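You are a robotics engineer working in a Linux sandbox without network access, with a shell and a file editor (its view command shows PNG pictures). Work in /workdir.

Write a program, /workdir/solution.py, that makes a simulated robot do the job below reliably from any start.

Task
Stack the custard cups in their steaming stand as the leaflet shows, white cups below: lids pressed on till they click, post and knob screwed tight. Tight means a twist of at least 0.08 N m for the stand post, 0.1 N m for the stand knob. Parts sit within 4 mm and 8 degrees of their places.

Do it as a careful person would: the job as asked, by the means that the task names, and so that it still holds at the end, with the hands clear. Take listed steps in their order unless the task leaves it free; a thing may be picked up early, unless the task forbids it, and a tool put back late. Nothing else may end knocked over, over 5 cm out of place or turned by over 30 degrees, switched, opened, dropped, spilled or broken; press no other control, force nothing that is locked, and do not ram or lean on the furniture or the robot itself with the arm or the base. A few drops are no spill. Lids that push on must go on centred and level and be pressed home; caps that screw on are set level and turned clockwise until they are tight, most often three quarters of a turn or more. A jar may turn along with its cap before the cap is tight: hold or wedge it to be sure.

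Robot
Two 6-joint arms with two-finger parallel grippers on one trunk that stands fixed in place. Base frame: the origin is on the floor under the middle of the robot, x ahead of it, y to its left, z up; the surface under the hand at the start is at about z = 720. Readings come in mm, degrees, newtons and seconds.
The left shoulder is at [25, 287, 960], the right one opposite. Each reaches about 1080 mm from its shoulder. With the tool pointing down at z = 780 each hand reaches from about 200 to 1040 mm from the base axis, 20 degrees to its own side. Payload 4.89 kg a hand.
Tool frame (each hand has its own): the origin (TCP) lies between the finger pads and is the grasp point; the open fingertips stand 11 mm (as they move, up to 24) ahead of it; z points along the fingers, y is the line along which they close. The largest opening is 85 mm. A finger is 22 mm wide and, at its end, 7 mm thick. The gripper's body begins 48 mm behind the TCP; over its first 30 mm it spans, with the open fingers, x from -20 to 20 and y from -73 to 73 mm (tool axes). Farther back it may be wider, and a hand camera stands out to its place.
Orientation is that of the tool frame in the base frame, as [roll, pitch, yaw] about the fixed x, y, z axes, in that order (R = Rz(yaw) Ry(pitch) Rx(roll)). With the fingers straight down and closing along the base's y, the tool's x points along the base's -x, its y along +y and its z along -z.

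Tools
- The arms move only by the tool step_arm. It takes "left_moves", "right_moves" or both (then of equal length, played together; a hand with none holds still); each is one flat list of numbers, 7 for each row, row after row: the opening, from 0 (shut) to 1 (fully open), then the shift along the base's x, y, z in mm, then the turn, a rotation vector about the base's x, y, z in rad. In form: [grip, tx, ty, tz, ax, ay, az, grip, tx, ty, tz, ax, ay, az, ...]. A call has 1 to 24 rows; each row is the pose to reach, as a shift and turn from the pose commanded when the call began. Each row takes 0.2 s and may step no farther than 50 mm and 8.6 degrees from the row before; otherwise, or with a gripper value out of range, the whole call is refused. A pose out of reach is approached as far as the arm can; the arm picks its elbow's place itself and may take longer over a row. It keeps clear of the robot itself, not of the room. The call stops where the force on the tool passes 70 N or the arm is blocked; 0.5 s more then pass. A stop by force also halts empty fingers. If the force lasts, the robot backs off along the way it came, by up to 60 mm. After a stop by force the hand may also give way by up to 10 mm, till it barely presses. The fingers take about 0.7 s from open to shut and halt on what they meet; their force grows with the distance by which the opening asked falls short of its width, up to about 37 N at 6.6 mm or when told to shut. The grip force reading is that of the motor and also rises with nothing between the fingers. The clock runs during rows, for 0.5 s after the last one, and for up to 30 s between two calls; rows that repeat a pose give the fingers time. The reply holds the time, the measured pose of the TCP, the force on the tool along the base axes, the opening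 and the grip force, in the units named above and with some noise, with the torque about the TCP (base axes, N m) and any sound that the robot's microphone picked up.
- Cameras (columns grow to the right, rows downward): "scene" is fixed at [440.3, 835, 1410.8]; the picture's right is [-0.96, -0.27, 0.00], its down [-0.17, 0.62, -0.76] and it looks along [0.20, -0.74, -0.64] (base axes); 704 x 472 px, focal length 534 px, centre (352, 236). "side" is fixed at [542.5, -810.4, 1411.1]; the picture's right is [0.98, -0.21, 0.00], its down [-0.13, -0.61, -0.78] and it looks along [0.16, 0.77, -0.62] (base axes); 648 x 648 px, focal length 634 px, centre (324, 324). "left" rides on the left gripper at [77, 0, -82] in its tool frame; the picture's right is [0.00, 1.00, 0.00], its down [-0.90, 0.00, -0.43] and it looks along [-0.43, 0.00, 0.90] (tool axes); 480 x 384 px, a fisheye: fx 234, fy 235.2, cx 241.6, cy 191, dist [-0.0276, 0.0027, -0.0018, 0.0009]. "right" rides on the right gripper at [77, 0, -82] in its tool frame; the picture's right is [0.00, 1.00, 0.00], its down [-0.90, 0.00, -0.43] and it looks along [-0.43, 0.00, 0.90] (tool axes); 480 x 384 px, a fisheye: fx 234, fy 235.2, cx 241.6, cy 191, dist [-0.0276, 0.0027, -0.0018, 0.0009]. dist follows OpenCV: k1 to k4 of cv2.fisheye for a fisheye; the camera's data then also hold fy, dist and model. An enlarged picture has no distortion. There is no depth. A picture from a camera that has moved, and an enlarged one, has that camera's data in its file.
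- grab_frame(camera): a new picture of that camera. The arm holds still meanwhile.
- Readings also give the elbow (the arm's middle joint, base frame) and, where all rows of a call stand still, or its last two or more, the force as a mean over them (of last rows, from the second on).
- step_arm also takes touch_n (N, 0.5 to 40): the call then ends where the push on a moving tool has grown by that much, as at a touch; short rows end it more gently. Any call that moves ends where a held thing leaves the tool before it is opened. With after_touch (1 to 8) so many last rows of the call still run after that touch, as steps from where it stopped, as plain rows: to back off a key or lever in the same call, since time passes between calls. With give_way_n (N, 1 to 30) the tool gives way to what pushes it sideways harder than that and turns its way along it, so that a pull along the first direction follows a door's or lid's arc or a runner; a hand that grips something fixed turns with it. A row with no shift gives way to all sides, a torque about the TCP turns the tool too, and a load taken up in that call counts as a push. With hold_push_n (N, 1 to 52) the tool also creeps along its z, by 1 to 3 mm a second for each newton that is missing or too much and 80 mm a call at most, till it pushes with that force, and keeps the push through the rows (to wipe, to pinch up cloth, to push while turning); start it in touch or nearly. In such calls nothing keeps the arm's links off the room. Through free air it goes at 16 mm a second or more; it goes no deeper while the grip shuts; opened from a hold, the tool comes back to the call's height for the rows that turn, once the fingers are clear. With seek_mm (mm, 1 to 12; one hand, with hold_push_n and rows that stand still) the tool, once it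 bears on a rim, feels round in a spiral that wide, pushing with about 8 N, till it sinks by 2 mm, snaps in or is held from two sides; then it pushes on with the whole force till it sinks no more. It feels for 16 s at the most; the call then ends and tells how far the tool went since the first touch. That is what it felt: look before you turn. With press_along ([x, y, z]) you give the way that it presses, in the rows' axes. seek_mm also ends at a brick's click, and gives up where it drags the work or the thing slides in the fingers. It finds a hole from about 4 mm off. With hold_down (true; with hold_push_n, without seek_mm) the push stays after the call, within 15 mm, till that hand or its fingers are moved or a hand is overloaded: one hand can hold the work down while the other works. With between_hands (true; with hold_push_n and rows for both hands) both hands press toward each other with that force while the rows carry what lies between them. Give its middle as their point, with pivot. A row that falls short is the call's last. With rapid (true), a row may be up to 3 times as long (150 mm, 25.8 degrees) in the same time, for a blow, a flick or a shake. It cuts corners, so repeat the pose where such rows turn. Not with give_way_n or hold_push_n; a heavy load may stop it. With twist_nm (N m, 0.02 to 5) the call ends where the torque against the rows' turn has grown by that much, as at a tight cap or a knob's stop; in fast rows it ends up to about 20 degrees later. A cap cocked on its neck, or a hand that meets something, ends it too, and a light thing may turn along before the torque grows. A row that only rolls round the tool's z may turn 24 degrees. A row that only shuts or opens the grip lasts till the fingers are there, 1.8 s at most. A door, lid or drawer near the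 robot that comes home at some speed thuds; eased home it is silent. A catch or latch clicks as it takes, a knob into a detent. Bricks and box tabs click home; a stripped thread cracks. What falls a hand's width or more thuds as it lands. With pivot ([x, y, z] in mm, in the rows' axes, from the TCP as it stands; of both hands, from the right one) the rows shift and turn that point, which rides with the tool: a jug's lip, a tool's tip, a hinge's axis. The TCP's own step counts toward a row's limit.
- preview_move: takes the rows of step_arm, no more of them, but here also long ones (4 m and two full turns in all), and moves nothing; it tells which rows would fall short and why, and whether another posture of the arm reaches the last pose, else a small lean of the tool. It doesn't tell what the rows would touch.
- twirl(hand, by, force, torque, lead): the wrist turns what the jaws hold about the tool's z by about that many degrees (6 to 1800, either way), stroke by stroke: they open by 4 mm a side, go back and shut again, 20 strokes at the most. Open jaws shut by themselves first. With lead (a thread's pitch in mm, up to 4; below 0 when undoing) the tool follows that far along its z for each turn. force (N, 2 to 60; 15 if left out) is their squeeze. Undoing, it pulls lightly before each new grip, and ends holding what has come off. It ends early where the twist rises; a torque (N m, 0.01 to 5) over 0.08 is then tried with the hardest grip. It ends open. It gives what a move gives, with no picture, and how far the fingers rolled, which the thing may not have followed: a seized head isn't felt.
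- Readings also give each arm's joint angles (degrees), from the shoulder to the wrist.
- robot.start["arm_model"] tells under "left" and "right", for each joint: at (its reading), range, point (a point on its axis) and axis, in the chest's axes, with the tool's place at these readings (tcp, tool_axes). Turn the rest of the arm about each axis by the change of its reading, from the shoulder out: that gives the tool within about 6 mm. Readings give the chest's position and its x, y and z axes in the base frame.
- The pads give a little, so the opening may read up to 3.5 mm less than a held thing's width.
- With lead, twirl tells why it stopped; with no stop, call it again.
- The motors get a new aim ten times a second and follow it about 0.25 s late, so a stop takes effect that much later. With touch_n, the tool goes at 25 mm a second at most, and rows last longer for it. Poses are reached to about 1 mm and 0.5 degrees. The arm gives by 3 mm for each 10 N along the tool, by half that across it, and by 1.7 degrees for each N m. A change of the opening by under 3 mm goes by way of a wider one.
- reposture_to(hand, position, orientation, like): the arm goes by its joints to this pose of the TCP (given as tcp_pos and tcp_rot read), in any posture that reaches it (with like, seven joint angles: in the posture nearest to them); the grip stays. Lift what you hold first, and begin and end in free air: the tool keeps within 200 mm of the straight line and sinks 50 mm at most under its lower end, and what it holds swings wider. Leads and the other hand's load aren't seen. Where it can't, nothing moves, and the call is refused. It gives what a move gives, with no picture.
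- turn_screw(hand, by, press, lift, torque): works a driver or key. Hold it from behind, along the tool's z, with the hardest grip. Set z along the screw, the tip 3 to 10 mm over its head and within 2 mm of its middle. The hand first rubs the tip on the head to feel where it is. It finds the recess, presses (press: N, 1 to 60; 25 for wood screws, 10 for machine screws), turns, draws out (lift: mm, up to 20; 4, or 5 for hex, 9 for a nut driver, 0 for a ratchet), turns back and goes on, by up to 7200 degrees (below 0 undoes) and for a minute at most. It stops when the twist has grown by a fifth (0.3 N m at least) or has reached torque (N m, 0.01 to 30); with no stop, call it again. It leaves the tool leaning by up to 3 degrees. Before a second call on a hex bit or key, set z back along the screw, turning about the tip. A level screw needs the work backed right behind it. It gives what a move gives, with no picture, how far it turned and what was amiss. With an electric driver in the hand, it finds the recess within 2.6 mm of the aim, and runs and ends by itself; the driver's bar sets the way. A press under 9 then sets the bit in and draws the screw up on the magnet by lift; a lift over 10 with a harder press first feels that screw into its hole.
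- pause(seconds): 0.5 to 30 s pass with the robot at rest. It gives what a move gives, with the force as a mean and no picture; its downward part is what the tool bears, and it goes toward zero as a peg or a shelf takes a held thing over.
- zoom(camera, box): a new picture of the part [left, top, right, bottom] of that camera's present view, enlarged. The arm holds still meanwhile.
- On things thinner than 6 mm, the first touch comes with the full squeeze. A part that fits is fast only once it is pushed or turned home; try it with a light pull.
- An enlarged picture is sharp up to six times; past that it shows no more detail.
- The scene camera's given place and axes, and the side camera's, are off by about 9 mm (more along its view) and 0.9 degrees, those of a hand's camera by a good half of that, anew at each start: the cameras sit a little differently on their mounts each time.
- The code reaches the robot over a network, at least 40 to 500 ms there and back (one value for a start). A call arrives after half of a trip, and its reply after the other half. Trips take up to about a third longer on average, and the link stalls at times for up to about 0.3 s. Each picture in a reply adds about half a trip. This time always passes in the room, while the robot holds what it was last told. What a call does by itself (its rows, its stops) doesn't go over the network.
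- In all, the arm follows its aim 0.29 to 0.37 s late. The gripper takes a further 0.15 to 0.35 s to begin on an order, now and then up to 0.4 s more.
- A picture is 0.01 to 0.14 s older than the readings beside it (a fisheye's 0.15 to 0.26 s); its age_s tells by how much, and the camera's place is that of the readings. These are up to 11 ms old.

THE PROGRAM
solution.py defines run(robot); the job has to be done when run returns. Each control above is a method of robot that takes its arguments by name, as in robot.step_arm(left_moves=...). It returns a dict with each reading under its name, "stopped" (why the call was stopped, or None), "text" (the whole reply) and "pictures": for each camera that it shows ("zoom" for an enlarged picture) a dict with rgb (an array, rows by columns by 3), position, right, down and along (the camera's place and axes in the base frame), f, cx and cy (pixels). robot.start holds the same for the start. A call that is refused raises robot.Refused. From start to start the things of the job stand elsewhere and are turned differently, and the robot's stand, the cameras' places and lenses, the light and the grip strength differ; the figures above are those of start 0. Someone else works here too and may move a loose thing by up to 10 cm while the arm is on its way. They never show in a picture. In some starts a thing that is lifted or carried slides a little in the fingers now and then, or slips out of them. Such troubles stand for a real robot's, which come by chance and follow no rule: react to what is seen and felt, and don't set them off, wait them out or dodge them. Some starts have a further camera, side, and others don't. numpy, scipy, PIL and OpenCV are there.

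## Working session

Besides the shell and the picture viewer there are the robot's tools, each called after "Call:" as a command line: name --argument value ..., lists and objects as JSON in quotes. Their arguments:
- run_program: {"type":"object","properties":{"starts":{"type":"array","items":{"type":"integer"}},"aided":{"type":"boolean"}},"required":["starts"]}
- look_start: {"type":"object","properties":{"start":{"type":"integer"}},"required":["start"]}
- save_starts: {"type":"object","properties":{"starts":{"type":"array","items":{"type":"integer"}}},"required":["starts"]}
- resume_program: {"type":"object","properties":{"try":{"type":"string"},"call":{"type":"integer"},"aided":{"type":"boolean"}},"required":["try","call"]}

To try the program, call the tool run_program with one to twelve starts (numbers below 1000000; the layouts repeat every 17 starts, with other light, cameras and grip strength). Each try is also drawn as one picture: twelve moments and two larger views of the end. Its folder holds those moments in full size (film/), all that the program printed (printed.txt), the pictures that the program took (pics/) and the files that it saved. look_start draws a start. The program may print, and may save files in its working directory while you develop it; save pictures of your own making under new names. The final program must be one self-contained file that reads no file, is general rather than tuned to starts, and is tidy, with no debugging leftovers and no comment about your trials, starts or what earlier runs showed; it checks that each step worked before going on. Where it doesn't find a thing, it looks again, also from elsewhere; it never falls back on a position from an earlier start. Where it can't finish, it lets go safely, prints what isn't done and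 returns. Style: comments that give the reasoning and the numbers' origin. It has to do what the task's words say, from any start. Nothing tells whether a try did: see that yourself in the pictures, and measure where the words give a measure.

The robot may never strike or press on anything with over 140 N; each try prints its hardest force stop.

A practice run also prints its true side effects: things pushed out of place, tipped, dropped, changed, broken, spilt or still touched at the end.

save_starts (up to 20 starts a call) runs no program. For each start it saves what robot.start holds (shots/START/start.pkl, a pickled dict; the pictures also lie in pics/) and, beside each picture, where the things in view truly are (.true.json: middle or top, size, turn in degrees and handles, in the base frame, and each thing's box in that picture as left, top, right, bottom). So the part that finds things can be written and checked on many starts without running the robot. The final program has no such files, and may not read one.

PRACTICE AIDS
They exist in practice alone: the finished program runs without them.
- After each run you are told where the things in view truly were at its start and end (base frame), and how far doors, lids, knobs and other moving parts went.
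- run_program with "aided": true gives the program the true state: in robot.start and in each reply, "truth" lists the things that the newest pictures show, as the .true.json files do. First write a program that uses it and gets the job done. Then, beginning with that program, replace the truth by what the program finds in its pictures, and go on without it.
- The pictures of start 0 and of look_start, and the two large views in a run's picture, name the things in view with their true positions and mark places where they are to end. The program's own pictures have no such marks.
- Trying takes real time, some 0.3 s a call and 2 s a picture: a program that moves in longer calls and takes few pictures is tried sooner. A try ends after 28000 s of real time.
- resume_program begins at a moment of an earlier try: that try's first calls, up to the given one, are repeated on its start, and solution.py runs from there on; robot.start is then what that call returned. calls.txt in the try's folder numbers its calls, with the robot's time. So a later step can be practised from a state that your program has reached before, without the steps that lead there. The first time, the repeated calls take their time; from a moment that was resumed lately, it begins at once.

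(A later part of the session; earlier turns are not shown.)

Call:
run_program --starts '[145,142,144,151,152,154,158,146,159]'

```text
start 145: the program crashed; ended at 1051 s after 368 calls; force stops 0; side effects: none; picture: runs/029_start145/film.png
truly, at the start (base frame, mm): stand foot middle [931.0, 199.0, 742.0], turned -89.0 degrees; cup tier middle [932.0, 407.0, 756.0], turned -89.0 degrees; vanilla custard cup middle [797.0, 469.0, 749.0], turned 15.0 degrees; vanilla custard cup middle [792.0, 269.0, 749.0], turned -89.0 degrees; vanilla custard cup middle [794.0, 339.0, 749.0], turned 170.0 degrees; cup tier middle [940.0, -9.0, 756.0], turned -89.0 degrees; chocolate custard cup middle [768.0, 83.0, 749.0], turned -66.0 degrees; chocolate custard cup middle [715.0, -210.0, 749.0], turned -36.0 degrees; chocolate custard cup middle [864.0, -310.0, 741.0], turned 75.0 degrees; drip cover middle [718.0, 612.0, 737.0], turned -78.0 degrees; stand post middle [979.0, -170.0, 799.0], turned -89.0 degrees; cup lid middle [703.0, 382.0, 734.0], turned 33.0 degrees; cup lid middle [686.0, 278.0, 734.0], turned 116.0 degrees; cup lid middle [710.0, 175.0, 734.0], turned -89.0 degrees; cup lid middle [811.0, -56.0, 734.0], turned 95.0 degrees; cup lid middle [672.0, 35.0, 734.0], turned -117.0 degrees
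truly, at the end (base frame, mm): stand foot middle [903.0, 215.0, 742.0], turned -87.0 degrees; cup tier middle [945.0, 452.0, 756.0], turned -90.0 degrees; vanilla custard cup middle [931.0, 261.0, 769.0], turned 25.0 degrees; vanilla custard cup middle [930.0, 170.0, 769.0], turned -130.0 degrees; vanilla custard cup middle [850.0, 215.0, 769.0], turned -80.0 degrees; cup tier middle [904.0, 215.0, 772.0], turned -90.0 degrees; chocolate custard cup middle [768.0, 83.0, 749.0], turned -66.0 degrees; chocolate custard cup middle [715.0, -210.0, 749.0], turned -36.0 degrees; chocolate custard cup middle [864.0, -310.0, 741.0], turned 75.0 degrees; drip cover middle [718.0, 612.0, 737.0], turned -78.0 degrees; stand post middle [903.0, 215.0, 816.0], turned -55.0 degrees; cup lid middle [703.0, 382.0, 734.0], turned 33.0 degrees; cup lid middle [686.0, 278.0, 734.0], turned 116.0 degrees; cup lid middle [931.0, 261.0, 788.0], turned -73.0 degrees; cup lid middle [811.0, -56.0, 734.0], turned 95.0 degrees; cup lid middle [671.0, 35.0, 734.0], turned -117.0 degrees
95 Setback with 2 parts stacked: the tier is not where it was seen
126 Setback with 3 parts stacked: the white cup slipped out of the fingers
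170 Setback with 4 parts stacked: the white cup slipped out of the fingers
184 Setback with 4 parts stacked: the white cup slipped out of the fingers
250 Setback with 5 parts stacked: the white cup slipped out of the fingers
311 Setback with 6 parts stacked: the yellow lid slipped out of the fingers
368 stacked 7 cpu 190
Traceback (most recent call last):
  File "solution.py", line 2024, in run
    if _MODE[0] == 'drop': raise RuntimeError('end of probe build; not the real program')
                           ^^^^^^^^^^^^^^^^^^^^^^^^^^^^^^^^^^^^^^^^^^^^^^^^^^^^^^^^^^^^^^
RuntimeError: end of probe build; not the real program

start 142: the program crashed; ended at 1184 s after 425 calls; force stops 0; side effects: none; picture: runs/029_start142/film.png
truly, at the start (base frame, mm): stand foot middle [528.0, 190.0, 742.0], turned -90.0 degrees; cup tier middle [533.0, 398.0, 756.0], turned -90.0 degrees; vanilla custard cup middle [407.0, 353.0, 749.0], turned -92.0 degrees; vanilla custard cup middle [395.0, 428.0, 749.0], turned -5.0 degrees; vanilla custard cup middle [394.0, 197.0, 749.0], turned 93.0 degrees; cup tier middle [533.0, -18.0, 756.0], turned -90.0 degrees; chocolate custard cup middle [383.0, 103.0, 749.0], turned -2.0 degrees; chocolate custard cup middle [390.0, -43.0, 749.0], turned -90.0 degrees; chocolate custard cup middle [624.0, -156.0, 749.0], turned 1.0 degrees; drip cover middle [341.0, 558.0, 737.0], turned -1.0 degrees; stand post middle [568.0, -180.0, 799.0], turned -90.0 degrees; cup lid middle [273.0, 341.0, 734.0], turned 167.0 degrees; cup lid middle [306.0, 263.0, 734.0], turned -90.0 degrees; cup lid middle [293.0, 176.0, 734.0], turned -180.0 degrees; cup lid middle [265.0, 84.0, 734.0], turned 125.0 degrees; cup lid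 middle [301.0, -128.0, 734.0], turned 42.0 degrees
truly, at the end (base frame, mm): stand foot middle [527.0, 191.0, 742.0], turned -89.0 degrees; cup tier middle [533.0, 398.0, 756.0], turned -90.0 degrees; vanilla custard cup middle [474.0, 190.0, 769.0], turned 87.0 degrees; vanilla custard cup middle [554.0, 145.0, 769.0], turned -20.0 degrees; vanilla custard cup middle [552.0, 236.0, 769.0], turned -35.0 degrees; cup tier middle [527.0, 190.0, 772.0], turned -88.0 degrees; chocolate custard cup middle [383.0, 103.0, 749.0], turned -2.0 degrees; chocolate custard cup middle [390.0, -43.0, 749.0], turned -90.0 degrees; chocolate custard cup middle [624.0, -156.0, 749.0], turned 1.0 degrees; drip cover middle [341.0, 558.0, 737.0], turned -1.0 degrees; stand post middle [527.0, 191.0, 816.0], turned -58.0 degrees; cup lid middle [273.0, 341.0, 734.0], turned 167.0 degrees; cup lid middle [304.0, 273.0, 734.0], turned -91.0 degrees; cup lid middle [552.0, 236.0, 788.0], turned 102.0 degrees; cup lid middle [265.0, 84.0, 734.0], turned 126.0 degrees; cup lid middle [301.0, -128.0, 734.0], turned 42.0 degrees
104 Setback with 3 parts stacked: the white cup slipped out of the fingers
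170 Setback with 3 parts stacked: the white cup is not where it was seen
180 Setback with 3 parts stacked: the white cup is not where it was seen
224 Setback with 4 parts stacked: the white cup slipped out of the fingers
255 Setback with 5 parts stacked: the white cup slipped out of the fingers
358 Setback with 6 parts stacked: the yellow lid slipped out of the fingers
425 stacked 7 cpu 302
Traceback (most recent call last):
  File "solution.py", line 2024, in run
    if _MODE[0] == 'drop': raise RuntimeError('end of probe build; not the real program')
                           ^^^^^^^^^^^^^^^^^^^^^^^^^^^^^^^^^^^^^^^^^^^^^^^^^^^^^^^^^^^^^^
RuntimeError: end of probe build; not the real program

start 144: the program crashed; ended at 908 s after 316 calls; force stops 0; side effects: none; picture: runs/029_start144/film.png
truly, at the start (base frame, mm): stand foot middle [828.0, 40.0, 742.0], turned -90.0 degrees; cup tier middle [833.0, 248.0, 756.0], turned -90.0 degrees; vanilla custard cup middle [698.0, 212.0, 749.0], turned 116.0 degrees; vanilla custard cup middle [678.0, 126.0, 749.0], turned -67.0 degrees; vanilla custard cup middle [673.0, -14.0, 749.0], turned 156.0 degrees; cup tier middle [833.0, -168.0, 756.0], turned -90.0 degrees; chocolate custard cup middle [690.0, -101.0, 749.0], turned -90.0 degrees; chocolate custard cup middle [778.0, -381.0, 749.0], turned -123.0 degrees; chocolate custard cup middle [559.0, -344.0, 747.0], turned 51.0 degrees; drip cover middle [660.0, 375.0, 737.0], turned -90.0 degrees; stand post middle [868.0, -330.0, 799.0], turned -90.0 degrees; cup lid middle [606.0, 205.0, 734.0], turned -90.0 degrees; cup lid middle [578.0, 103.0, 734.0], turned 73.0 degrees; cup lid middle [585.0, 13.0, 734.0], turned -7.0 degrees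; cup lid middle [578.0, -76.0, 734.0], turned -83.0 degrees; cup lid middle [627.0, -180.0, 734.0], turned -33.0 degrees
truly, at the end (base frame, mm): stand foot middle [828.0, 39.0, 742.0], turned -91.0 degrees; cup tier middle [833.0, 248.0, 756.0], turned -90.0 degrees; vanilla custard cup middle [856.0, 85.0, 769.0], turned -180.0 degrees; vanilla custard cup middle [854.0, -6.0, 769.0], turned 179.0 degrees; vanilla custard cup middle [775.0, 41.0, 769.0], turned -104.0 degrees; cup tier middle [828.0, 40.0, 772.0], turned -91.0 degrees; chocolate custard cup middle [690.0, -101.0, 749.0], turned -90.0 degrees; chocolate custard cup middle [778.0, -381.0, 749.0], turned -123.0 degrees; chocolate custard cup middle [558.0, -344.0, 747.0], turned 51.0 degrees; drip cover middle [660.0, 375.0, 737.0], turned -90.0 degrees; stand post middle [828.0, 39.0, 816.0], turned -67.0 degrees; cup lid middle [606.0, 205.0, 734.0], turned -90.0 degrees; cup lid middle [856.0, 85.0, 788.0], turned -93.0 degrees; cup lid middle [585.0, 13.0, 734.0], turned -7.0 degrees; cup lid middle [578.0, -76.0, 734.0], turned -83.0 degrees; cup lid middle [627.0, -180.0, 734.0], turned -33.0 degrees
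110 Setback with 3 parts stacked: the white cup slipped out of the fingers
189 Setback with 4 parts stacked: the white cup slipped out of the fingers
224 Setback with 5 parts stacked: the white cup slipped out of the fingers
257 Setback with 6 parts stacked: the yellow lid slipped out of the fingers
316 stacked 7 cpu 154
Traceback (most recent call last):
  File "solution.py", line 2024, in run
    if _MODE[0] == 'drop': raise RuntimeError('end of probe build; not the real program')
                           ^^^^^^^^^^^^^^^^^^^^^^^^^^^^^^^^^^^^^^^^^^^^^^^^^^^^^^^^^^^^^^
RuntimeError: end of probe build; not the real program

start 151: the program ran to its end; ended at 990 s after 360 calls; force stops 0; side effects: none; picture: runs/029_start151/film.png
truly, at the start (base frame, mm): stand foot middle [828.0, 140.0, 742.0], turned -90.0 degrees; cup tier middle [833.0, 348.0, 756.0], turned -90.0 degrees; vanilla custard cup middle [700.0, 295.0, 749.0], turned 136.0 degrees; vanilla custard cup middle [690.0, 213.0, 749.0], turned -90.0 degrees; vanilla custard cup middle [678.0, 147.0, 749.0], turned -2.0 degrees; cup tier middle [833.0, -68.0, 756.0], turned -90.0 degrees; chocolate custard cup middle [689.0, -78.0, 749.0], turned 55.0 degrees; chocolate custard cup middle [668.0, -283.0, 749.0], turned 1.0 degrees; chocolate custard cup middle [823.0, -356.0, 741.0], turned 55.0 degrees; drip cover middle [660.0, 475.0, 737.0], turned -90.0 degrees; stand post middle [868.0, -230.0, 799.0], turned -90.0 degrees; cup lid middle [565.0, 319.0, 734.0], turned 35.0 degrees; cup lid middle [576.0, 217.0, 734.0], turned 92.0 degrees; cup lid middle [563.0, 126.0, 733.0], turned -114.0 degrees; cup lid middle [565.0, -1.0, 734.0], turned 5.0 degrees; cup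 lid middle [588.0, -94.0, 734.0], turned -75.0 degrees
truly, at the end (base frame, mm): stand foot middle [828.0, 140.0, 742.0], turned -90.0 degrees; cup tier middle [833.0, 348.0, 756.0], turned -90.0 degrees; vanilla custard cup middle [852.0, 186.0, 769.0], turned 129.0 degrees; vanilla custard cup middle [854.0, 94.0, 769.0], turned -148.0 degrees; vanilla custard cup middle [774.0, 137.0, 769.0], turned 10.0 degrees; cup tier middle [827.0, 140.0, 772.0], turned -89.0 degrees; chocolate custard cup middle [689.0, -78.0, 749.0], turned 55.0 degrees; chocolate custard cup middle [668.0, -283.0, 749.0], turned 1.0 degrees; chocolate custard cup middle [823.0, -356.0, 741.0], turned 55.0 degrees; drip cover middle [660.0, 475.0, 737.0], turned -90.0 degrees; stand post middle [828.0, 140.0, 816.0], turned -57.0 degrees; cup lid middle [852.0, 186.0, 788.0], turned 17.0 degrees; cup lid middle [854.0, 94.0, 788.0], turned -165.0 degrees; cup lid middle [774.0, 137.0, 788.0], turned 116.0 degrees; cup lid middle [564.0, -1.0, 733.0], turned 5.0 degrees; cup lid middle [588.0, -94.0, 734.0], turned -75.0 degrees
178 Setback with 6 parts stacked: the yellow lid slipped out of the fingers
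237 Setback with 7 parts stacked: the yellow lid slipped out of the fingers
307 Setback with 8 parts stacked: the yellow lid slipped out of the fingers
360 stacked 9 cpu 153

start 152: the program ran to its end; ended at 1169 s after 418 calls; force stops 0; side effects: none; picture: runs/029_start152/film.png
truly, at the start (base frame, mm): stand foot middle [778.0, 190.0, 742.0], turned -90.0 degrees; cup tier middle [783.0, 398.0, 756.0], turned -90.0 degrees; vanilla custard cup middle [640.0, 411.0, 749.0], turned 13.0 degrees; vanilla custard cup middle [605.0, 260.0, 749.0], turned 8.0 degrees; vanilla custard cup middle [641.0, 137.0, 749.0], turned -166.0 degrees; cup tier middle [783.0, -18.0, 756.0], turned -90.0 degrees; chocolate custard cup middle [635.0, -81.0, 749.0], turned -143.0 degrees; chocolate custard cup middle [591.0, -217.0, 749.0], turned -44.0 degrees; chocolate custard cup middle [696.0, -263.0, 745.0], turned -106.0 degrees; drip cover middle [670.0, 591.0, 737.0], turned -176.0 degrees; stand post middle [818.0, -180.0, 799.0], turned -90.0 degrees; cup lid middle [522.0, 417.0, 734.0], turned 13.0 degrees; cup lid middle [525.0, 249.0, 734.0], turned -78.0 degrees; cup lid middle [532.0, 157.0, 734.0], turned 151.0 degrees; cup lid middle [556.0, 49.0, 734.0], turned -90.0 degrees; cup lid middle [516.0, -59.0, 734.0], turned -180.0 degrees
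truly, at the end (base frame, mm): stand foot middle [776.0, 191.0, 742.0], turned -89.0 degrees; cup tier middle [783.0, 398.0, 756.0], turned -90.0 degrees; vanilla custard cup middle [802.0, 237.0, 769.0], turned 28.0 degrees; vanilla custard cup middle [802.0, 145.0, 769.0], turned -11.0 degrees; vanilla custard cup middle [721.0, 191.0, 769.0], turned -155.0 degrees; cup tier middle [775.0, 191.0, 772.0], turned -90.0 degrees; chocolate custard cup middle [635.0, -81.0, 749.0], turned -142.0 degrees; chocolate custard cup middle [591.0, -217.0, 749.0], turned -44.0 degrees; chocolate custard cup middle [696.0, -264.0, 745.0], turned -106.0 degrees; drip cover middle [670.0, 591.0, 737.0], turned -176.0 degrees; stand post middle [776.0, 191.0, 816.0], turned -70.0 degrees; cup lid middle [802.0, 237.0, 788.0], turned 54.0 degrees; cup lid middle [721.0, 191.0, 788.0], turned -77.0 degrees; cup lid middle [802.0, 145.0, 788.0], turned -132.0 degrees; cup lid middle [556.0, 49.0, 734.0], turned -90.0 degrees; cup lid middle [516.0, -59.0, 734.0], turned -180.0 degrees
168 Setback with 6 parts stacked: the yellow lid slipped out of the fingers
219 Setback with 7 parts stacked: the yellow lid slipped out of the fingers
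265 Setback with 7 parts stacked: the yellow lid cannot be put down as it is held
292 Setback with 7 parts stacked: the yellow lid cannot be put down as it is held
377 Setback with 8 parts stacked: the yellow lid slipped out of the fingers
418 stacked 9 cpu 220

start 154: the program ran to its end; ended at 854 s after 312 calls; force stops 0; side effects: none; picture: runs/029_start154/film.png
truly, at the start (base frame, mm): stand foot middle [828.0, 140.0, 742.0], turned -90.0 degrees; cup tier middle [833.0, 348.0, 756.0], turned -90.0 degrees; vanilla custard cup middle [687.0, 288.0, 749.0], turned 113.0 degrees; vanilla custard cup middle [690.0, 213.0, 749.0], turned -90.0 degrees; vanilla custard cup middle [690.0, 121.0, 749.0], turned -90.0 degrees; cup tier middle [848.0, -59.0, 756.0], turned 5.0 degrees; chocolate custard cup middle [690.0, -1.0, 749.0], turned -90.0 degrees; chocolate custard cup middle [690.0, -93.0, 749.0], turned -90.0 degrees; chocolate custard cup middle [614.0, -270.0, 749.0], turned -120.0 degrees; drip cover middle [660.0, 475.0, 737.0], turned -90.0 degrees; stand post middle [868.0, -230.0, 799.0], turned -90.0 degrees; cup lid middle [606.0, 305.0, 734.0], turned -90.0 degrees; cup lid middle [606.0, 213.0, 734.0], turned -90.0 degrees; cup lid middle [601.0, 87.0, 734.0], turned -112.0 degrees; cup lid middle [752.0, -243.0, 734.0], turned 98.0 degrees; cup lid middle [605.0, -55.0, 734.0], turned 105.0 degrees
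truly, at the end (base frame, mm): stand foot middle [828.0, 140.0, 742.0], turned -90.0 degrees; cup tier middle [833.0, 348.0, 756.0], turned -90.0 degrees; vanilla custard cup middle [774.0, 142.0, 769.0], turned 101.0 degrees; vanilla custard cup middle [853.0, 92.0, 769.0], turned -72.0 degrees; vanilla custard cup middle [854.0, 184.0, 769.0], turned -60.0 degrees; cup tier middle [827.0, 140.0, 772.0], turned 29.0 degrees; chocolate custard cup middle [690.0, -1.0, 749.0], turned -90.0 degrees; chocolate custard cup middle [690.0, -93.0, 749.0], turned -90.0 degrees; chocolate custard cup middle [614.0, -270.0, 749.0], turned -120.0 degrees; drip cover middle [660.0, 475.0, 737.0], turned -90.0 degrees; stand post middle [828.0, 140.0, 816.0], turned -58.0 degrees; cup lid middle [774.0, 142.0, 788.0], turned -127.0 degrees; cup lid middle [853.0, 92.0, 788.0], turned -51.0 degrees; cup lid middle [854.0, 184.0, 788.0], turned -106.0 degrees; cup lid middle [752.0, -243.0, 734.0], turned 98.0 degrees; cup lid middle [605.0, -55.0, 734.0], turned 105.0 degrees
160 Setback with 6 parts stacked: the yellow lid slipped out of the fingers
231 Setback with 8 parts stacked: the yellow lid slipped out of the fingers
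312 stacked 9 cpu 148

start 158: the program ran to its end; ended at 780 s after 292 calls; force stops 0; side effects: none; picture: runs/029_start158/film.png
truly, at the start (base frame, mm): stand foot middle [878.0, 140.0, 742.0], turned -90.0 degrees; cup tier middle [880.0, 446.0, 756.0], turned -89.0 degrees; vanilla custard cup middle [740.0, 305.0, 749.0], turned -90.0 degrees; vanilla custard cup middle [740.0, 213.0, 749.0], turned -90.0 degrees; vanilla custard cup middle [740.0, 121.0, 749.0], turned -90.0 degrees; cup tier middle [883.0, -68.0, 756.0], turned -90.0 degrees; chocolate custard cup middle [727.0, 15.0, 749.0], turned -107.0 degrees; chocolate custard cup middle [917.0, -336.0, 741.0], turned 48.0 degrees; chocolate custard cup middle [974.0, -203.0, 749.0], turned 1.0 degrees; drip cover middle [671.0, 457.0, 737.0], turned -65.0 degrees; stand post middle [918.0, -230.0, 799.0], turned -90.0 degrees; cup lid middle [656.0, 305.0, 734.0], turned -90.0 degrees; cup lid middle [656.0, 213.0, 734.0], turned -90.0 degrees; cup lid middle [656.0, 121.0, 734.0], turned -90.0 degrees; cup lid middle [639.0, 33.0, 734.0], turned -5.0 degrees; cup lid middle [656.0, -93.0, 734.0], turned -90.0 degrees
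truly, at the end (base frame, mm): stand foot middle [878.0, 140.0, 742.0], turned -90.0 degrees; cup tier middle [880.0, 446.0, 756.0], turned -89.0 degrees; vanilla custard cup middle [905.0, 185.0, 769.0], turned -70.0 degrees; vanilla custard cup middle [825.0, 140.0, 769.0], turned -80.0 degrees; vanilla custard cup middle [906.0, 94.0, 769.0], turned 180.0 degrees; cup tier middle [879.0, 141.0, 772.0], turned -90.0 degrees; chocolate custard cup middle [727.0, 15.0, 749.0], turned -107.0 degrees; chocolate custard cup middle [917.0, -336.0, 741.0], turned 48.0 degrees; chocolate custard cup middle [974.0, -203.0, 749.0], turned 1.0 degrees; drip cover middle [671.0, 457.0, 737.0], turned -65.0 degrees; stand post middle [878.0, 140.0, 816.0], turned -58.0 degrees; cup lid middle [905.0, 185.0, 788.0], turned -161.0 degrees; cup lid middle [906.0, 94.0, 788.0], turned -59.0 degrees; cup lid middle [825.0, 140.0, 788.0], turned -100.0 degrees; cup lid middle [639.0, 33.0, 734.0], turned -5.0 degrees; cup lid middle [656.0, -93.0, 734.0], turned -90.0 degrees
161 Setback with 6 parts stacked: the yellow lid slipped out of the fingers
178 Setback with 6 parts stacked: the yellow lid slipped out of the fingers
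292 stacked 9 cpu 123

start 146: the program ran to its end; ended at 1217 s after 404 calls; force stops 0; side effects: none; picture: runs/029_start146/film.png
truly, at the start (base frame, mm): stand foot middle [928.0, 190.0, 742.0], turned -90.0 degrees; cup tier middle [933.0, 398.0, 756.0], turned -90.0 degrees; vanilla custard cup middle [792.0, 372.0, 749.0], turned -173.0 degrees; vanilla custard cup middle [795.0, 298.0, 749.0], turned -173.0 degrees; vanilla custard cup middle [785.0, -147.0, 749.0], turned -16.0 degrees; cup tier middle [933.0, -18.0, 756.0], turned -90.0 degrees; chocolate custard cup middle [788.0, -38.0, 749.0], turned 90.0 degrees; chocolate custard cup middle [674.0, -210.0, 749.0], turned 178.0 degrees; chocolate custard cup middle [1038.0, -207.0, 747.0], turned 85.0 degrees; drip cover middle [746.0, 590.0, 737.0], turned 98.0 degrees; stand post middle [968.0, -180.0, 799.0], turned -90.0 degrees; cup lid middle [708.0, 340.0, 734.0], turned 58.0 degrees; cup lid middle [677.0, 239.0, 734.0], turned 148.0 degrees; cup lid middle [675.0, 139.0, 734.0], turned -147.0 degrees; cup lid middle [787.0, 128.0, 734.0], turned -2.0 degrees; cup lid middle [671.0, 12.0, 734.0], turned -97.0 degrees
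truly, at the end (base frame, mm): stand foot middle [900.0, 197.0, 742.0], turned -88.0 degrees; cup tier middle [901.0, 197.0, 828.0], turned -90.0 degrees; vanilla custard cup middle [928.0, 243.0, 769.0], turned -32.0 degrees; vanilla custard cup middle [927.0, 152.0, 769.0], turned 88.0 degrees; vanilla custard cup middle [848.0, 197.0, 769.0], turned 55.0 degrees; cup tier middle [901.0, 198.0, 772.0], turned -90.0 degrees; chocolate custard cup middle [927.0, 153.0, 825.0], turned 90.0 degrees; chocolate custard cup middle [927.0, 242.0, 825.0], turned -122.0 degrees; chocolate custard cup middle [847.0, 197.0, 825.0], turned 104.0 degrees; drip cover middle [901.0, 197.0, 865.0], turned 67.0 degrees; stand post middle [900.0, 197.0, 816.0], turned -57.0 degrees; cup lid middle [848.0, 197.0, 788.0], turned 18.0 degrees; cup lid middle [927.0, 152.0, 788.0], turned 119.0 degrees; cup lid middle [928.0, 243.0, 788.0], turned -117.0 degrees; cup lid middle [927.0, 153.0, 844.0], turned -31.0 degrees; cup lid middle [927.0, 242.0, 844.0], turned -54.0 degrees
218 Setback with 9 parts stacked: the tier slipped out of the fingers
404 stacked 18 cpu 123

start 159: the program ran to its end; ended at 1199 s after 405 calls; force stops 0; side effects: none; picture: runs/029_start159/film.png
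truly, at the start (base frame, mm): stand foot middle [528.0, 190.0, 742.0], turned -90.0 degrees; cup tier middle [533.0, 398.0, 756.0], turned -90.0 degrees; vanilla custard cup middle [407.0, 353.0, 749.0], turned -92.0 degrees; vanilla custard cup middle [395.0, 428.0, 749.0], turned -5.0 degrees; vanilla custard cup middle [394.0, 197.0, 749.0], turned 93.0 degrees; cup tier middle [533.0, -18.0, 756.0], turned -90.0 degrees; chocolate custard cup middle [383.0, 103.0, 749.0], turned -2.0 degrees; chocolate custard cup middle [390.0, -43.0, 749.0], turned -90.0 degrees; chocolate custard cup middle [624.0, -156.0, 749.0], turned 1.0 degrees; drip cover middle [341.0, 558.0, 737.0], turned -1.0 degrees; stand post middle [568.0, -180.0, 799.0], turned -90.0 degrees; cup lid middle [273.0, 341.0, 734.0], turned 167.0 degrees; cup lid middle [306.0, 263.0, 734.0], turned -90.0 degrees; cup lid middle [293.0, 176.0, 734.0], turned -180.0 degrees; cup lid middle [265.0, 84.0, 734.0], turned 125.0 degrees; cup lid middle [301.0, -128.0, 734.0], turned 42.0 degrees
truly, at the end (base frame, mm): stand foot middle [528.0, 190.0, 742.0], turned -90.0 degrees; cup tier middle [529.0, 190.0, 828.0], turned -91.0 degrees; vanilla custard cup middle [475.0, 187.0, 769.0], turned -103.0 degrees; vanilla custard cup middle [556.0, 143.0, 769.0], turned -75.0 degrees; vanilla custard cup middle [554.0, 235.0, 769.0], turned 124.0 degrees; cup tier middle [528.0, 189.0, 772.0], turned -90.0 degrees; chocolate custard cup middle [554.0, 143.0, 825.0], turned 6.0 degrees; chocolate custard cup middle [557.0, 235.0, 825.0], turned -31.0 degrees; chocolate custard cup middle [477.0, 191.0, 825.0], turned 29.0 degrees; drip cover middle [528.0, 189.0, 865.0], turned -64.0 degrees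; stand post middle [528.0, 190.0, 816.0], turned -57.0 degrees; cup lid middle [475.0, 187.0, 788.0], turned 28.0 degrees; cup lid middle [556.0, 143.0, 788.0], turned -101.0 degrees; cup lid middle [554.0, 235.0, 788.0], turned -119.0 degrees; cup lid middle [477.0, 191.0, 844.0], turned 156.0 degrees; cup lid middle [557.0, 235.0, 844.0], turned 52.0 degrees
92 Setback with 2 parts stacked: the tier is not where it was seen
405 stacked 18 cpu 157
```

```bash
cd /workdir && cp /tmp/solution_v8.py solution.py
```

```text
(no output)
```

```bash
cd /workdir && for s in 151 154 158; do echo == $s; grep -E "> close_in.*lid|INJECT" runs/029_start$s/trace.txt | cut -c1-125; done; echo == 152; awk '$1>=219 && $1<=345' runs/029_start152/trace.txt | grep -E "> close_in|INJECT|!!|seek|> set_down|> sight_load" | cut -c1-140; echo == 146; grep -E "> close_in.*lid|snap|press_lid" runs/029_start146/trace.txt | cut -c1-170; echo == 142;  awk '$1>=104 && $1<=358' runs/029_start142/trace.txt | grep -E "> close_in|INJECT|!!|seek 1 60|push_free" | cut -c1-130
```

```text
== 151
 165  473.3 > close_in plan(left,yellow lid@[565.4 318.2 728. ]t0.0y0.0q0.44,30,0,7.1)
 176  503.6 INJECT yellow lid@[644.8 227.4 804.8]t113.8y-100.9q0.44
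 183  517.2 > close_in plan(left,yellow lid@[678.7 260.2 738.1]t169.2y178.8q0.41,115,120,13.7)
 186  527.2 > close_in plan(left,yellow lid@[675.4 258.4 739.1]t160.6y179.8q0.41,115,290,11.6)
 189  538.5 > close_in plan(left,yellow lid@[676.6 259.6 740.3]t165.1y-179.5q0.41,-120,10,11.5)
 191  546.4 > close_in plan(left,yellow lid@[677.7 259.  738.4]t180.0y-179.8q0.35,115,290,13.2)
 204  579.7 > close_in plan(left,yellow lid@[648.8   8.8 728. ]t0.0y0.0q0.46,0,340,0.7)
 223  612.2 > close_in plan(right,yellow lid@[576.3 216.4 728. ]t0.0y-0.0q0.43,30,40,6.7)
 235  644.7 INJECT yellow lid@[646.4  -6.7 804.3]t114.2y-165.1q0.41
 242  658.8 > close_in plan(right,yellow lid@[684.2 -13.2 737.9]t168.9y-179.5q0.41,115,210,24.4)
 247  672.7 > close_in plan(right,yellow lid@[681.2 -15.1 738.4]t180.0y-180.0q0.43,115,260,17.0)
 250  684.2 > close_in plan(left,yellow lid@[680.9 -14.5 739.3]t176.9y179.8q0.43,175,60,1.2)
 264  743.0 > close_in plan(left,yellow lid@[650.3 140.2 738.2]t179.6y-130.1q0.42,115,130,16.6)
 276  772.4 > close_in plan(left,yellow lid@[651.6   9.3 728. ]t0.0y0.0q0.43,0,340,0.4)
 293  802.6 > close_in plan(right,yellow lid@[564.8 125.8 728.2]t16.5y-0.7q0.45,30,170,6.5)
 305  838.9 INJECT yellow lid@[647.   -8.2 805.5]t113.9y-57.7q0.45
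 312  853.4 > close_in plan(left,yellow lid@[671.5 -25.  736.7]t170.2y179.8q0.39,-175,50,2.3)
 326  908.5 > close_in plan(left,yellow lid@[590.3  78.4 738.2]t180.0y-179.8q0.41,115,310,13.2)
 338  940.2 > close_in plan(right,yellow lid@[589.  101.1 728. ]t0.0y0.0q0.43,5,30,1.7)
== 154
 149  433.0 > close_in plan(left,yellow lid@[601.9  86.6 728. ]t0.0y-0.0q0.41,30,340,7.0)
 158  452.9 INJECT yellow lid@[676.1 257.  804.2]t113.7y-168.7q0.35
 165  466.1 > close_in plan(left,yellow lid@[709.1 289.1 739. ]t169.0y179.6q0.40,115,160,17.6)
 168  476.9 > close_in plan(left,yellow lid@[706.2 289.  738.4]t180.0y-180.0q0.47,115,280,24.7)
 181  512.9 > close_in plan(left,yellow lid@[620.7  41.  728. ]t0.0y0.0q0.44,0,340,0.5)
 198  543.8 > close_in plan(right,yellow lid@[606.7 212.4 728. ]t0.0y0.0q0.41,30,40,6.5)
 208  569.7 NO INJECT
 218  585.6 > close_in plan(left,yellow lid@[606.4 304.1 728. ]t0.0y0.0q0.40,30,0,5.7)
 229  615.1 INJECT yellow lid@[676.5 225.7 803.9]t114.1y-86.2q0.33
 236  628.3 > close_in plan(right,yellow lid@[714.3 254.7 738.6]t169.4y-179.6q0.40,-120,350,13.7)
 240  644.7 > close_in plan(left,yellow lid@[712.6 255.1 738.4]t180.0y180.0q0.34,175,0,0.8)
 254  694.2 > close_in plan(left,yellow lid@[620.9  50.6 737.3]t179.9y160.3q0.41,115,280,15.5)
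 256  701.2 > close_in plan(left,yellow lid@[616.8  48.5 736.3]t166.9y179.5q0.41,175,20,1.2)
 267  742.1 > close_in plan(left,yellow lid@[619.4  49.5 738.5]t179.9y179.9q0.42,115,300,15.1)
 269  749.0 > close_in plan(left,yellow lid@[615.1  48.  736.7]t166.9y179.6q0.42,175,20,1.3)
 280  787.9 > close_in plan(left,yellow lid@[620.1  48.7 738.1]t180.0y180.0q0.43,115,300,16.3)
 292  818.1 > close_in plan(left,yellow lid@[619.6  40.1 728. ]t0.0y0.0q0.43,0,340,1.4)
== 158
 152  437.3 > close_in plan(left,yellow lid@[655.8 212.5 732.9]t17.6y1.7q0.43,30,330,5.5)
 154  440.6 > close_in plan(left,yellow lid@[656.8 304.4 728. ]t0.0y0.0q0.41,30,350,7.2)
 165  459.2 > close_in plan(left,yellow lid@[658.5 303.3 726.3]t13.8y0.5q0.45,30,320,6.4)
 176  490.7 INJECT yellow lid@[736.  136.2 804.5]t114.0y-168.9q0.32
 183  504.0 > close_in plan(left,yellow lid@[755.9 161.9 740.4]t168.7y179.6q0.41,115,170,23.3)
 186  514.9 > close_in plan(left,yellow lid@[751.8 161.1 740.7]t165.3y179.5q0.41,175,10,1.4)
 198  559.8 > close_in plan(right,yellow lid@[740.2 -70.  738.1]t179.9y150.0q0.40,115,20,23.4)
 205  579.0 > close_in plan(left,yellow lid@[739.5 -69.4 739.2]t176.5y-179.6q0.43,-175,40,0.9)
 219  628.7 > close_in plan(right,yellow lid@[739.9 -70.1 738.6]t179.9y-179.7q0.32,115,50,23.4)
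 234  666.9 > close_in plan(left,yellow lid@[768.7 -79.8 728. ]t0.0y0.0q0.42,0,330,0.5)
 254  706.0 > close_in plan(right,yellow lid@[656.3 212.5 728. ]t0.0y0.0q0.41,30,40,7.9)
 264  730.9 NO INJECT
 274  746.8 > close_in plan(right,yellow lid@[656.8 120.6 728. ]t0.0y0.2q0.42,30,40,5.9)
 281  758.9 NO INJECT
== 152
 219  597.6 !! Setback with 7 parts stacked: the yellow lid slipped out of the fingers
 224  607.6       seek 1 60 lid@[644.5 -23.8 738.7]t169.2y179.0q0.35 d [ 23.2 -14.7 -68.6]
 224  607.6 > close_in plan(right,yellow lid@[644.5 -23.8 738.7]t169.2y179.0q0.35,-175,300,1.6)
 226  631.4       seek 1 20 lid@[642.4 -25.  739. ]t178.6y-180.0q0.39 d [-1.4 -0.7  0.2]
 228  633.8       seek 2 4 lid@[642.6 -25.1 739.1]t178.8y179.9q0.43 d [ 0.1 -0.3  0.7]
 232  644.3 > set_down right
 235  650.7 > close_in plan(right,yellow lid@[649.8  20.9 738. ]t179.9y150.0q0.42,115,220,26.2)
 237  658.5       seek 1 20 lid@[649.8  17.7 740.1]t169.2y-179.5q0.42 d [-0.3 -2.2  2.1]
 239  661.0       seek 2 4 lid@[649.2  20.4 739.1]t175.4y-179.8q0.44 d [-0.3  1.3 -1.1]
 239  661.0 > close_in plan(right,yellow lid@[649.2  20.4 739.1]t175.4y-179.8q0.42,120,20,21.5)
 242  675.3       seek 1 20 lid@[648.6  20.3 740. ]t178.8y-180.0q0.46 d [-0.8  0.3  1. ]
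 244  677.1       seek 2 4 lid@[648.6  20.2 739.2]t176.9y-179.6q0.46 d [ 0.2 -0.1  0.8]
 244  677.1 > close_in plan(right,yellow lid@[648.6  20.2 739.2]t176.9y-179.6q0.46,115,250,22.7)
 247  687.1       seek 1 20 lid@[649.4  20.1 739.3]t176.8y179.2q0.42 d [ 1.  -0.5  0.2]
 247  687.1 > close_in plan(right,yellow lid@[649.4  20.1 739.3]t176.8y179.2q0.46,-175,330,0.8)
 249  712.6       seek 1 20 lid@[649.4  20.6 739.1]t178.6y179.9q0.41 d [-0.   0.7 -0.3]
 251  715.0       seek 2 4 lid@[649.5  20.5 738.8]t179.3y179.7q0.42 d [-0.3 -0.2  0.4]
 255  724.4 > set_down right
 258  730.6 > close_in plan(right,yellow lid@[649.8  19.5 738.5]t179.9y-179.8q0.42,115,250,25.6)
 260  738.4       seek 1 20 lid@[649.9  18.8 739.2]t177.3y-179.8q0.41 d [-0.  -0.9  0.8]
 262  740.8       seek 2 4 lid@[650.   18.6 739.2]t179.1y180.0q0.42 d [-0.   0.4  0.8]
 265  747.8 !! Setback with 7 parts stacked: the yellow lid cannot be put down as it is held
 267  751.1 > set_down right
 275  774.2       seek 1 60 lid@[652.7  18.2 739.9]t170.3y-179.9q0.40 d [1.1 0.3 2.6]
 275  774.2 > close_in plan(left,yellow lid@[652.7  18.2 739.9]t170.3y-179.9q0.40,-120,50,18.0)
 277  782.0       seek 1 20 lid@[657.   11.  736.4]t170.8y-179.6q0.39 d [ 4.5 -7.1 -3.6]
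 277  782.0 > close_in plan(left,yellow lid@[657.   11.  736.4]t170.8y-179.6q0.40,115,240,22.4)
 280  793.4       seek 1 20 lid@[650.4  19.9 740.7]t179.5y-180.0q0.47 d [-6.   8.2  4.2]
 280  793.4 > close_in plan(right,yellow lid@[650.6  19.5 738.4]t180.0y-180.0q0.46,115,250,31.6)
 287  821.3       seek 1 20 lid@[651.   19.2 739.5]t177.1y180.0q0.42 d [ 0.3 -0.5  1.1]
 289  823.7       seek 2 4 lid@[650.8  19.3 739.2]t177.8y179.7q0.42 d [-0.3  0.5  0.8]
 292  830.9 !! Setback with 7 parts stacked: the yellow lid cannot be put down as it is held
 294  834.2 > set_down right
 302  855.5       seek 1 60 lid@[653.3  18.8 740. ]t170.0y-179.9q0.40 d [1.  0.1 1.7]
 302  855.5 > close_in plan(left,yellow lid@[653.3  18.8 740. ]t170.0y-179.9q0.40,-120,40,18.4)
 304  862.5       seek 1 20 lid@[651.1  19.6 738.9]t178.4y179.9q0.39 d [-1.5  0.4 -1.2]
 304  862.5 > close_in plan(right,yellow lid@[651.9  18.9 738.4]t180.0y179.9q0.35,115,250,37.6)
 309  880.3       seek 1 20 lid@[651.2  19.7 739.3]t176.8y-179.7q0.42 d [-0.8  0.5  0.9]
 309  880.3 > close_in plan(right,yellow lid@[651.2  19.7 739.3]t176.8y-179.7q0.35,-175,330,0.8)
 311  903.6       seek 1 20 lid@[651.3  20.1 739. ]t178.5y-179.8q0.41 d [ 0.   0.7 -0.3]
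 313  906.0       seek 2 4 lid@[651.5  20.  739. ]t178.9y-180.0q0.40 d [-0.1 -0.2  0.6]
 317  915.8 > set_down right
 320  922.0 > close_in plan(right,yellow lid@[649.8  20.5 738.8]t179.9y-180.0q0.39,115,250,37.1)
 322  929.8       seek 1 20 lid@[647.5  21.6 739.7]t177.1y-180.0q0.42 d [-2.4  1.4  0.9]
 322  929.8 > close_in plan(right,yellow lid@[647.6  21.7 738.4]t180.0y-180.0q0.44,175,330,0.9)
 324  954.5       seek 1 20 lid@[647.4  22.4 739.6]t177.7y-179.8q0.41 d [-0.3  0.6  1.2]
 326  956.8       seek 2 4 lid@[647.6  22.5 739.4]t178.2y180.0q0.41 d [-0.2 -0.1  1. ]
 330  966.0 > set_down right
 333  972.4 > close_in plan(right,yellow lid@[649.7  19.9 738.2]t180.0y180.0q0.42,115,250,37.8)
 335  980.1       seek 1 20 lid@[649.4  17.1 739.9]t169.6y-179.6q0.42 d [-0.4 -1.9  1.8]
 337  982.4       seek 2 4 lid@[649.3  19.4 739.1]t177.6y-179.8q0.45 d [-0.1  1.2 -0.9]
 342  999.6 > set_down right
 345 1006.0 > close_in plan(left,yellow lid@[649.6  70.2 728. ]t0.0y0.0q0.45,0,340,0.4)
== 146
 157  481.8 > close_in plan(left,yellow lid@[675.6 138.8 728. ]t0.0y-0.0q0.41,0,350,0.7)
 171  511.5     step_arm l 2r g52 {'touch_n': 4} [927.  243.2 802.7] F [-0.6  0.   0.9] T [0.05, 0.02, -0.03] o 59.1 38.7 stopped in row 2 (left hand): TOUCH {'heard': 's
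 175  518.1 > close_in plan(left,yellow lid@[677.5 238.1 728. ]t0.0y0.0q0.43,5,0,2.5)
 188  545.3     step_arm l 2r g52 {'touch_n': 4} [926.  152.8 802.8] F [0.5 0.2 1.2] T [-0.04, -0.06, -0.02] o 59.8 39.1 stopped in row 2 (left hand): TOUCH {'heard': 'sn
 192  551.9 > close_in plan(left,yellow lid@[708.4 340.1 732.6]t17.0y1.2q0.43,15,300,2.7)
 194  556.6 > close_in plan(left,yellow lid@[708.  339.8 728. ]t0.0y0.2q0.39,0,0,1.7)
 207  583.8     step_arm l 2r g52 {'touch_n': 4} [848.  196.5 802.7] F [0.8 0.3 1.3] T [-0.05, -0.02, 0.01] o 59.5 38.8 stopped in row 2 (left hand): TOUCH {'heard': 'sna
 289  781.1 > close_in plan(left,teal lid@[672.3  11.2 728. ]t0.0y-0.0q0.42,5,340,1.3)
 306  823.7     step_arm l 2r g52 {'touch_n': 4} [926.7 240.9 864.8] F [ 1.1 -0.2 -1.6] T [-0.01, 0.01, -0.01] o 59.0 39.1 stopped in row 2 (left hand): TOUCH {'heard': '
 311  832.4 > close_in plan(left,teal lid@[788.9 126.7 728. ]t0.0y0.0q0.42,5,0,2.4)
 324  859.7     step_arm l 2r g52 {'touch_n': 4} [927.  150.6 861.1] F [ 0.8 -0.4 -1.2] T [-0.02, 0.0, -0.02] o 59.8 38.9 stopped in row 2 (left hand): TOUCH {'heard': 's
 328  866.2 > close_in plan(right,teal lid@[ 803.3 -249.4  720. ]t0.0y0.0q0.39,30,50,6.5)
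 344  902.6     step_arm r 2r g52 {'touch_n': 4} [839.  193.1 861.9] F [0.8 0.4 0.3] T [0.08, -0.05, 0.01] o 59.5 38.7 stopped in row 2 (right hand): TOUCH {'heard': 'sna
== 142
 104  324.9 !! Setback with 3 parts stacked: the white cup slipped out of the fingers
 108  330.9       seek 1 60 cup@[461.  197.7 743.7]t2.2y-0.0q0.18 d [ 33.5   2.  -76.8]
 110  336.8       seek 1 60 cup@[540.3 248.1 791.5]t152.9y67.3q0.16 d [-5.8  4.3  4.7]
 121  362.3       seek 1 60 cup@[642.  -38.2 742.8]t64.4y-9.8q0.16 d [55.6  1.9  3.2]
 125  377.4       seek 1 60 cup@[298.9 273.4 785. ]t171.0y136.8q0.32 d [-44.2  32.2  16.3]
 127  383.3       seek 1 60 cup@[300.8 278.5 725.8]t2.2y0.0q0.30 d [-19.2 -28.8  -2.2]
 129  389.5       seek 1 60 cup@[358.8 121.2 803. ]t145.6y97.2q0.14 d [23.8 -6.1 37.6]
 131  395.5       seek 1 60 cup@[301.  286.5 779.3]t159.8y-31.0q0.30 d [-24.8 -44.5  11.6]
 146  432.7       seek 1 60 cup@[541.3  68.1 745.8]t77.7y3.6q0.10 d [29.  56.   1.7]
 151  448.8       seek 1 60 cup@[557.  -62.2 749.2]t51.9y0.4q0.12 d [61.1  9.8 13.4]
 156  464.2       seek 1 60 cup@[298.6 223.5 748.4]t86.2y60.1q0.29 d [-33.5   4.5   1.2]
 158  470.1       seek 1 60 cup@[372.7 109.  792.9]t165.3y0.7q0.14 d [40.7 -4.2 24.5]
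 160  476.4       seek 1 60 cup@[368.6 412.1 808.8]t148.0y-116.0q0.14 d [ 8.2 31.1 42.9]
 162  483.1       seek 1 60 cup@[548.  164.  795.9]t154.1y2.3q0.19 d [-27.1 -35.5  12.9]
 164  489.1       seek 1 60 cup@[526.1 243.2 798.3]t150.7y102.8q0.19 d [34.   6.8 15.8]
 166  495.1       seek 1 60 cup@[479.1 194.  754.1]t16.6y-1.2q0.24 d [-28.4  44.8   9.2]
 166  495.1 > close_in plan(left,white cup@[298.9 273.4 785. ]t171.0y136.8q0.32,120,320,8.9)
 170  508.4 !! Setback with 3 parts stacked: the white cup is not where it was seen
 174  517.0       seek 1 60 cup@[294.3 278.1 788.6]t166.4y136.2q0.33 d [-7.4  2.9 -3. ]
 174  517.0 > close_in plan(left,white cup@[294.3 278.1 788.6]t166.4y136.2q0.33,120,320,8.4)
 176  526.2 > close_in plan(right,white cup@[306.  276.8 793.2]t173.5y-170.7q0.33,-135,310,8.5)
 180  543.5 !! Setback with 3 parts stacked: the white cup is not where it was seen
 186  560.6       seek 1 60 cup@[297.9 223.2 750.8]t86.7y63.0q0.33 d [ 13.7 -56.7 -20.8]
 186  560.6 > close_in plan(left,white cup@[297.9 223.2 750.8]t86.7y63.0q0.33,90,350,7.2)
 197  592.9 > close_in plan(left,white cup@[470.5  12.8 753.7]t90.1y138.1q0.33,45,350,17.5)
 213  619.7 > close_in plan(left,white cup@[394.6 426.9 728. ]t0.0y0.1q0.33,-5,50,1.2)
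 222  640.8 INJECT white cup@[480.9 275.7 799.6]t0.0y-0.1q0.35
 224  644.7 !! Setback with 4 parts stacked: the white cup slipped out of the fingers
 228  651.3       seek 1 60 cup@[470.5 287.5 749.1]t84.0y32.5q0.35 d [-22.9  27.7 -68.9]
 228  651.3 > close_in plan(left,white cup@[470.5 287.5 749.1]t84.0y32.5q0.35,-45,320,18.2)
 245  687.1 > close_in plan(left,white cup@[406.7 352.3 728. ]t0.0y-0.0q0.33,10,10,2.4)
 253  705.6 INJECT white cup@[464.8 274.1 839.6]t0.2y-0.4q0.33
 255  709.6 !! Setback with 5 parts stacked: the white cup slipped out of the fingers
 259  715.4       seek 1 60 cup@[462.3 213.4 758.2]t7.6y0.0q0.15 d [ -5.2 -61.2 -81.6]
 261  721.9       seek 1 60 cup@[465.3 193.7 782.6]t167.4y0.5q0.19 d [-4.6  1.2 -6. ]
 272  747.6       seek 1 60 cup@[638.4 -42.3 753.5]t65.1y-7.7q0.15 d [52.1 -2.  13.7]
 276  762.2       seek 1 60 cup@[429.7 364.6 772.4]t172.4y-0.3q0.27 d [16.2  7.7  3.6]
 278  768.1       seek 1 60 cup@[299.6 284.  780.3]t162.8y1.1q0.33 d [-19.4 -30.   12.2]
 280  774.3       seek 1 60 cup@[430.2 363.7 769.1]t156.1y171.1q0.30 d [ 6.5 -0.3  1.8]
 282  781.1       seek 1 60 cup@[361.  125.2 806.3]t148.4y66.9q0.13 d [24.7 -2.3 40.3]
 298  823.1       seek 1 60 cup@[540.2  67.6 746.7]t78.0y2.5q0.09 d [30.1 55.5  2.5]
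 303  840.0       seek 1 60 cup@[558.6 -61.2 748.2]t52.2y-8.5q0.12 d [62.8  8.7 12.2]
 307  853.8       seek 1 60 cup@[428.9 364.6 774.2]t172.8y-0.2q0.27 d [19.4 13.4  5.3]
 309  858.5       seek 1 60 cup@[432.4 364.3 769.7]t174.6y-0.2q0.28 d [1.7 1.7 0.8]
 311  864.8       seek 1 60 cup@[373.1 108.8 792.4]t162.7y1.2q0.14 d [42.2 -4.5 24.3]
 313  871.2       seek 1 60 cup@[546.5 170.1 821.6]t145.8y31.3q0.14 d [-27.3 -31.9  40.1]
 315  877.1       seek 1 60 cup@[466.5 204.3 795.5]t160.1y34.4q0.29 d [-32.8 -36.3  11.6]
 317  883.1       seek 1 60 cup@[467.5 189.7 751.9]t0.9y-0.0q0.23 d [-34.5  42.3   7.8]
 317  883.1 > close_in plan(left,white cup@[430.2 363.7 769.1]t156.1y171.1q0.30,120,310,8.1)
 329  919.0 > close_in plan(left,white cup@[468.   39.5 756.6]t90.1y-179.8q0.30,45,120,9.8)
 331  922.9 > close_in plan(left,white cup@[481.8  41.2 749.4]t83.5y3.2q0.30,45,260,9.1)
 348  950.8 > close_in plan(left,yellow lid@[293.8 175.4 728. ]t0.0y0.0q0.39,0,320,0.7)
 356  967.7 INJECT yellow lid@[437.4 183.1 785.8]t3.3y0.4q0.38
 358  971.8 !! Setback with 6 parts stacked: the yellow lid slipped out of the fingers
```

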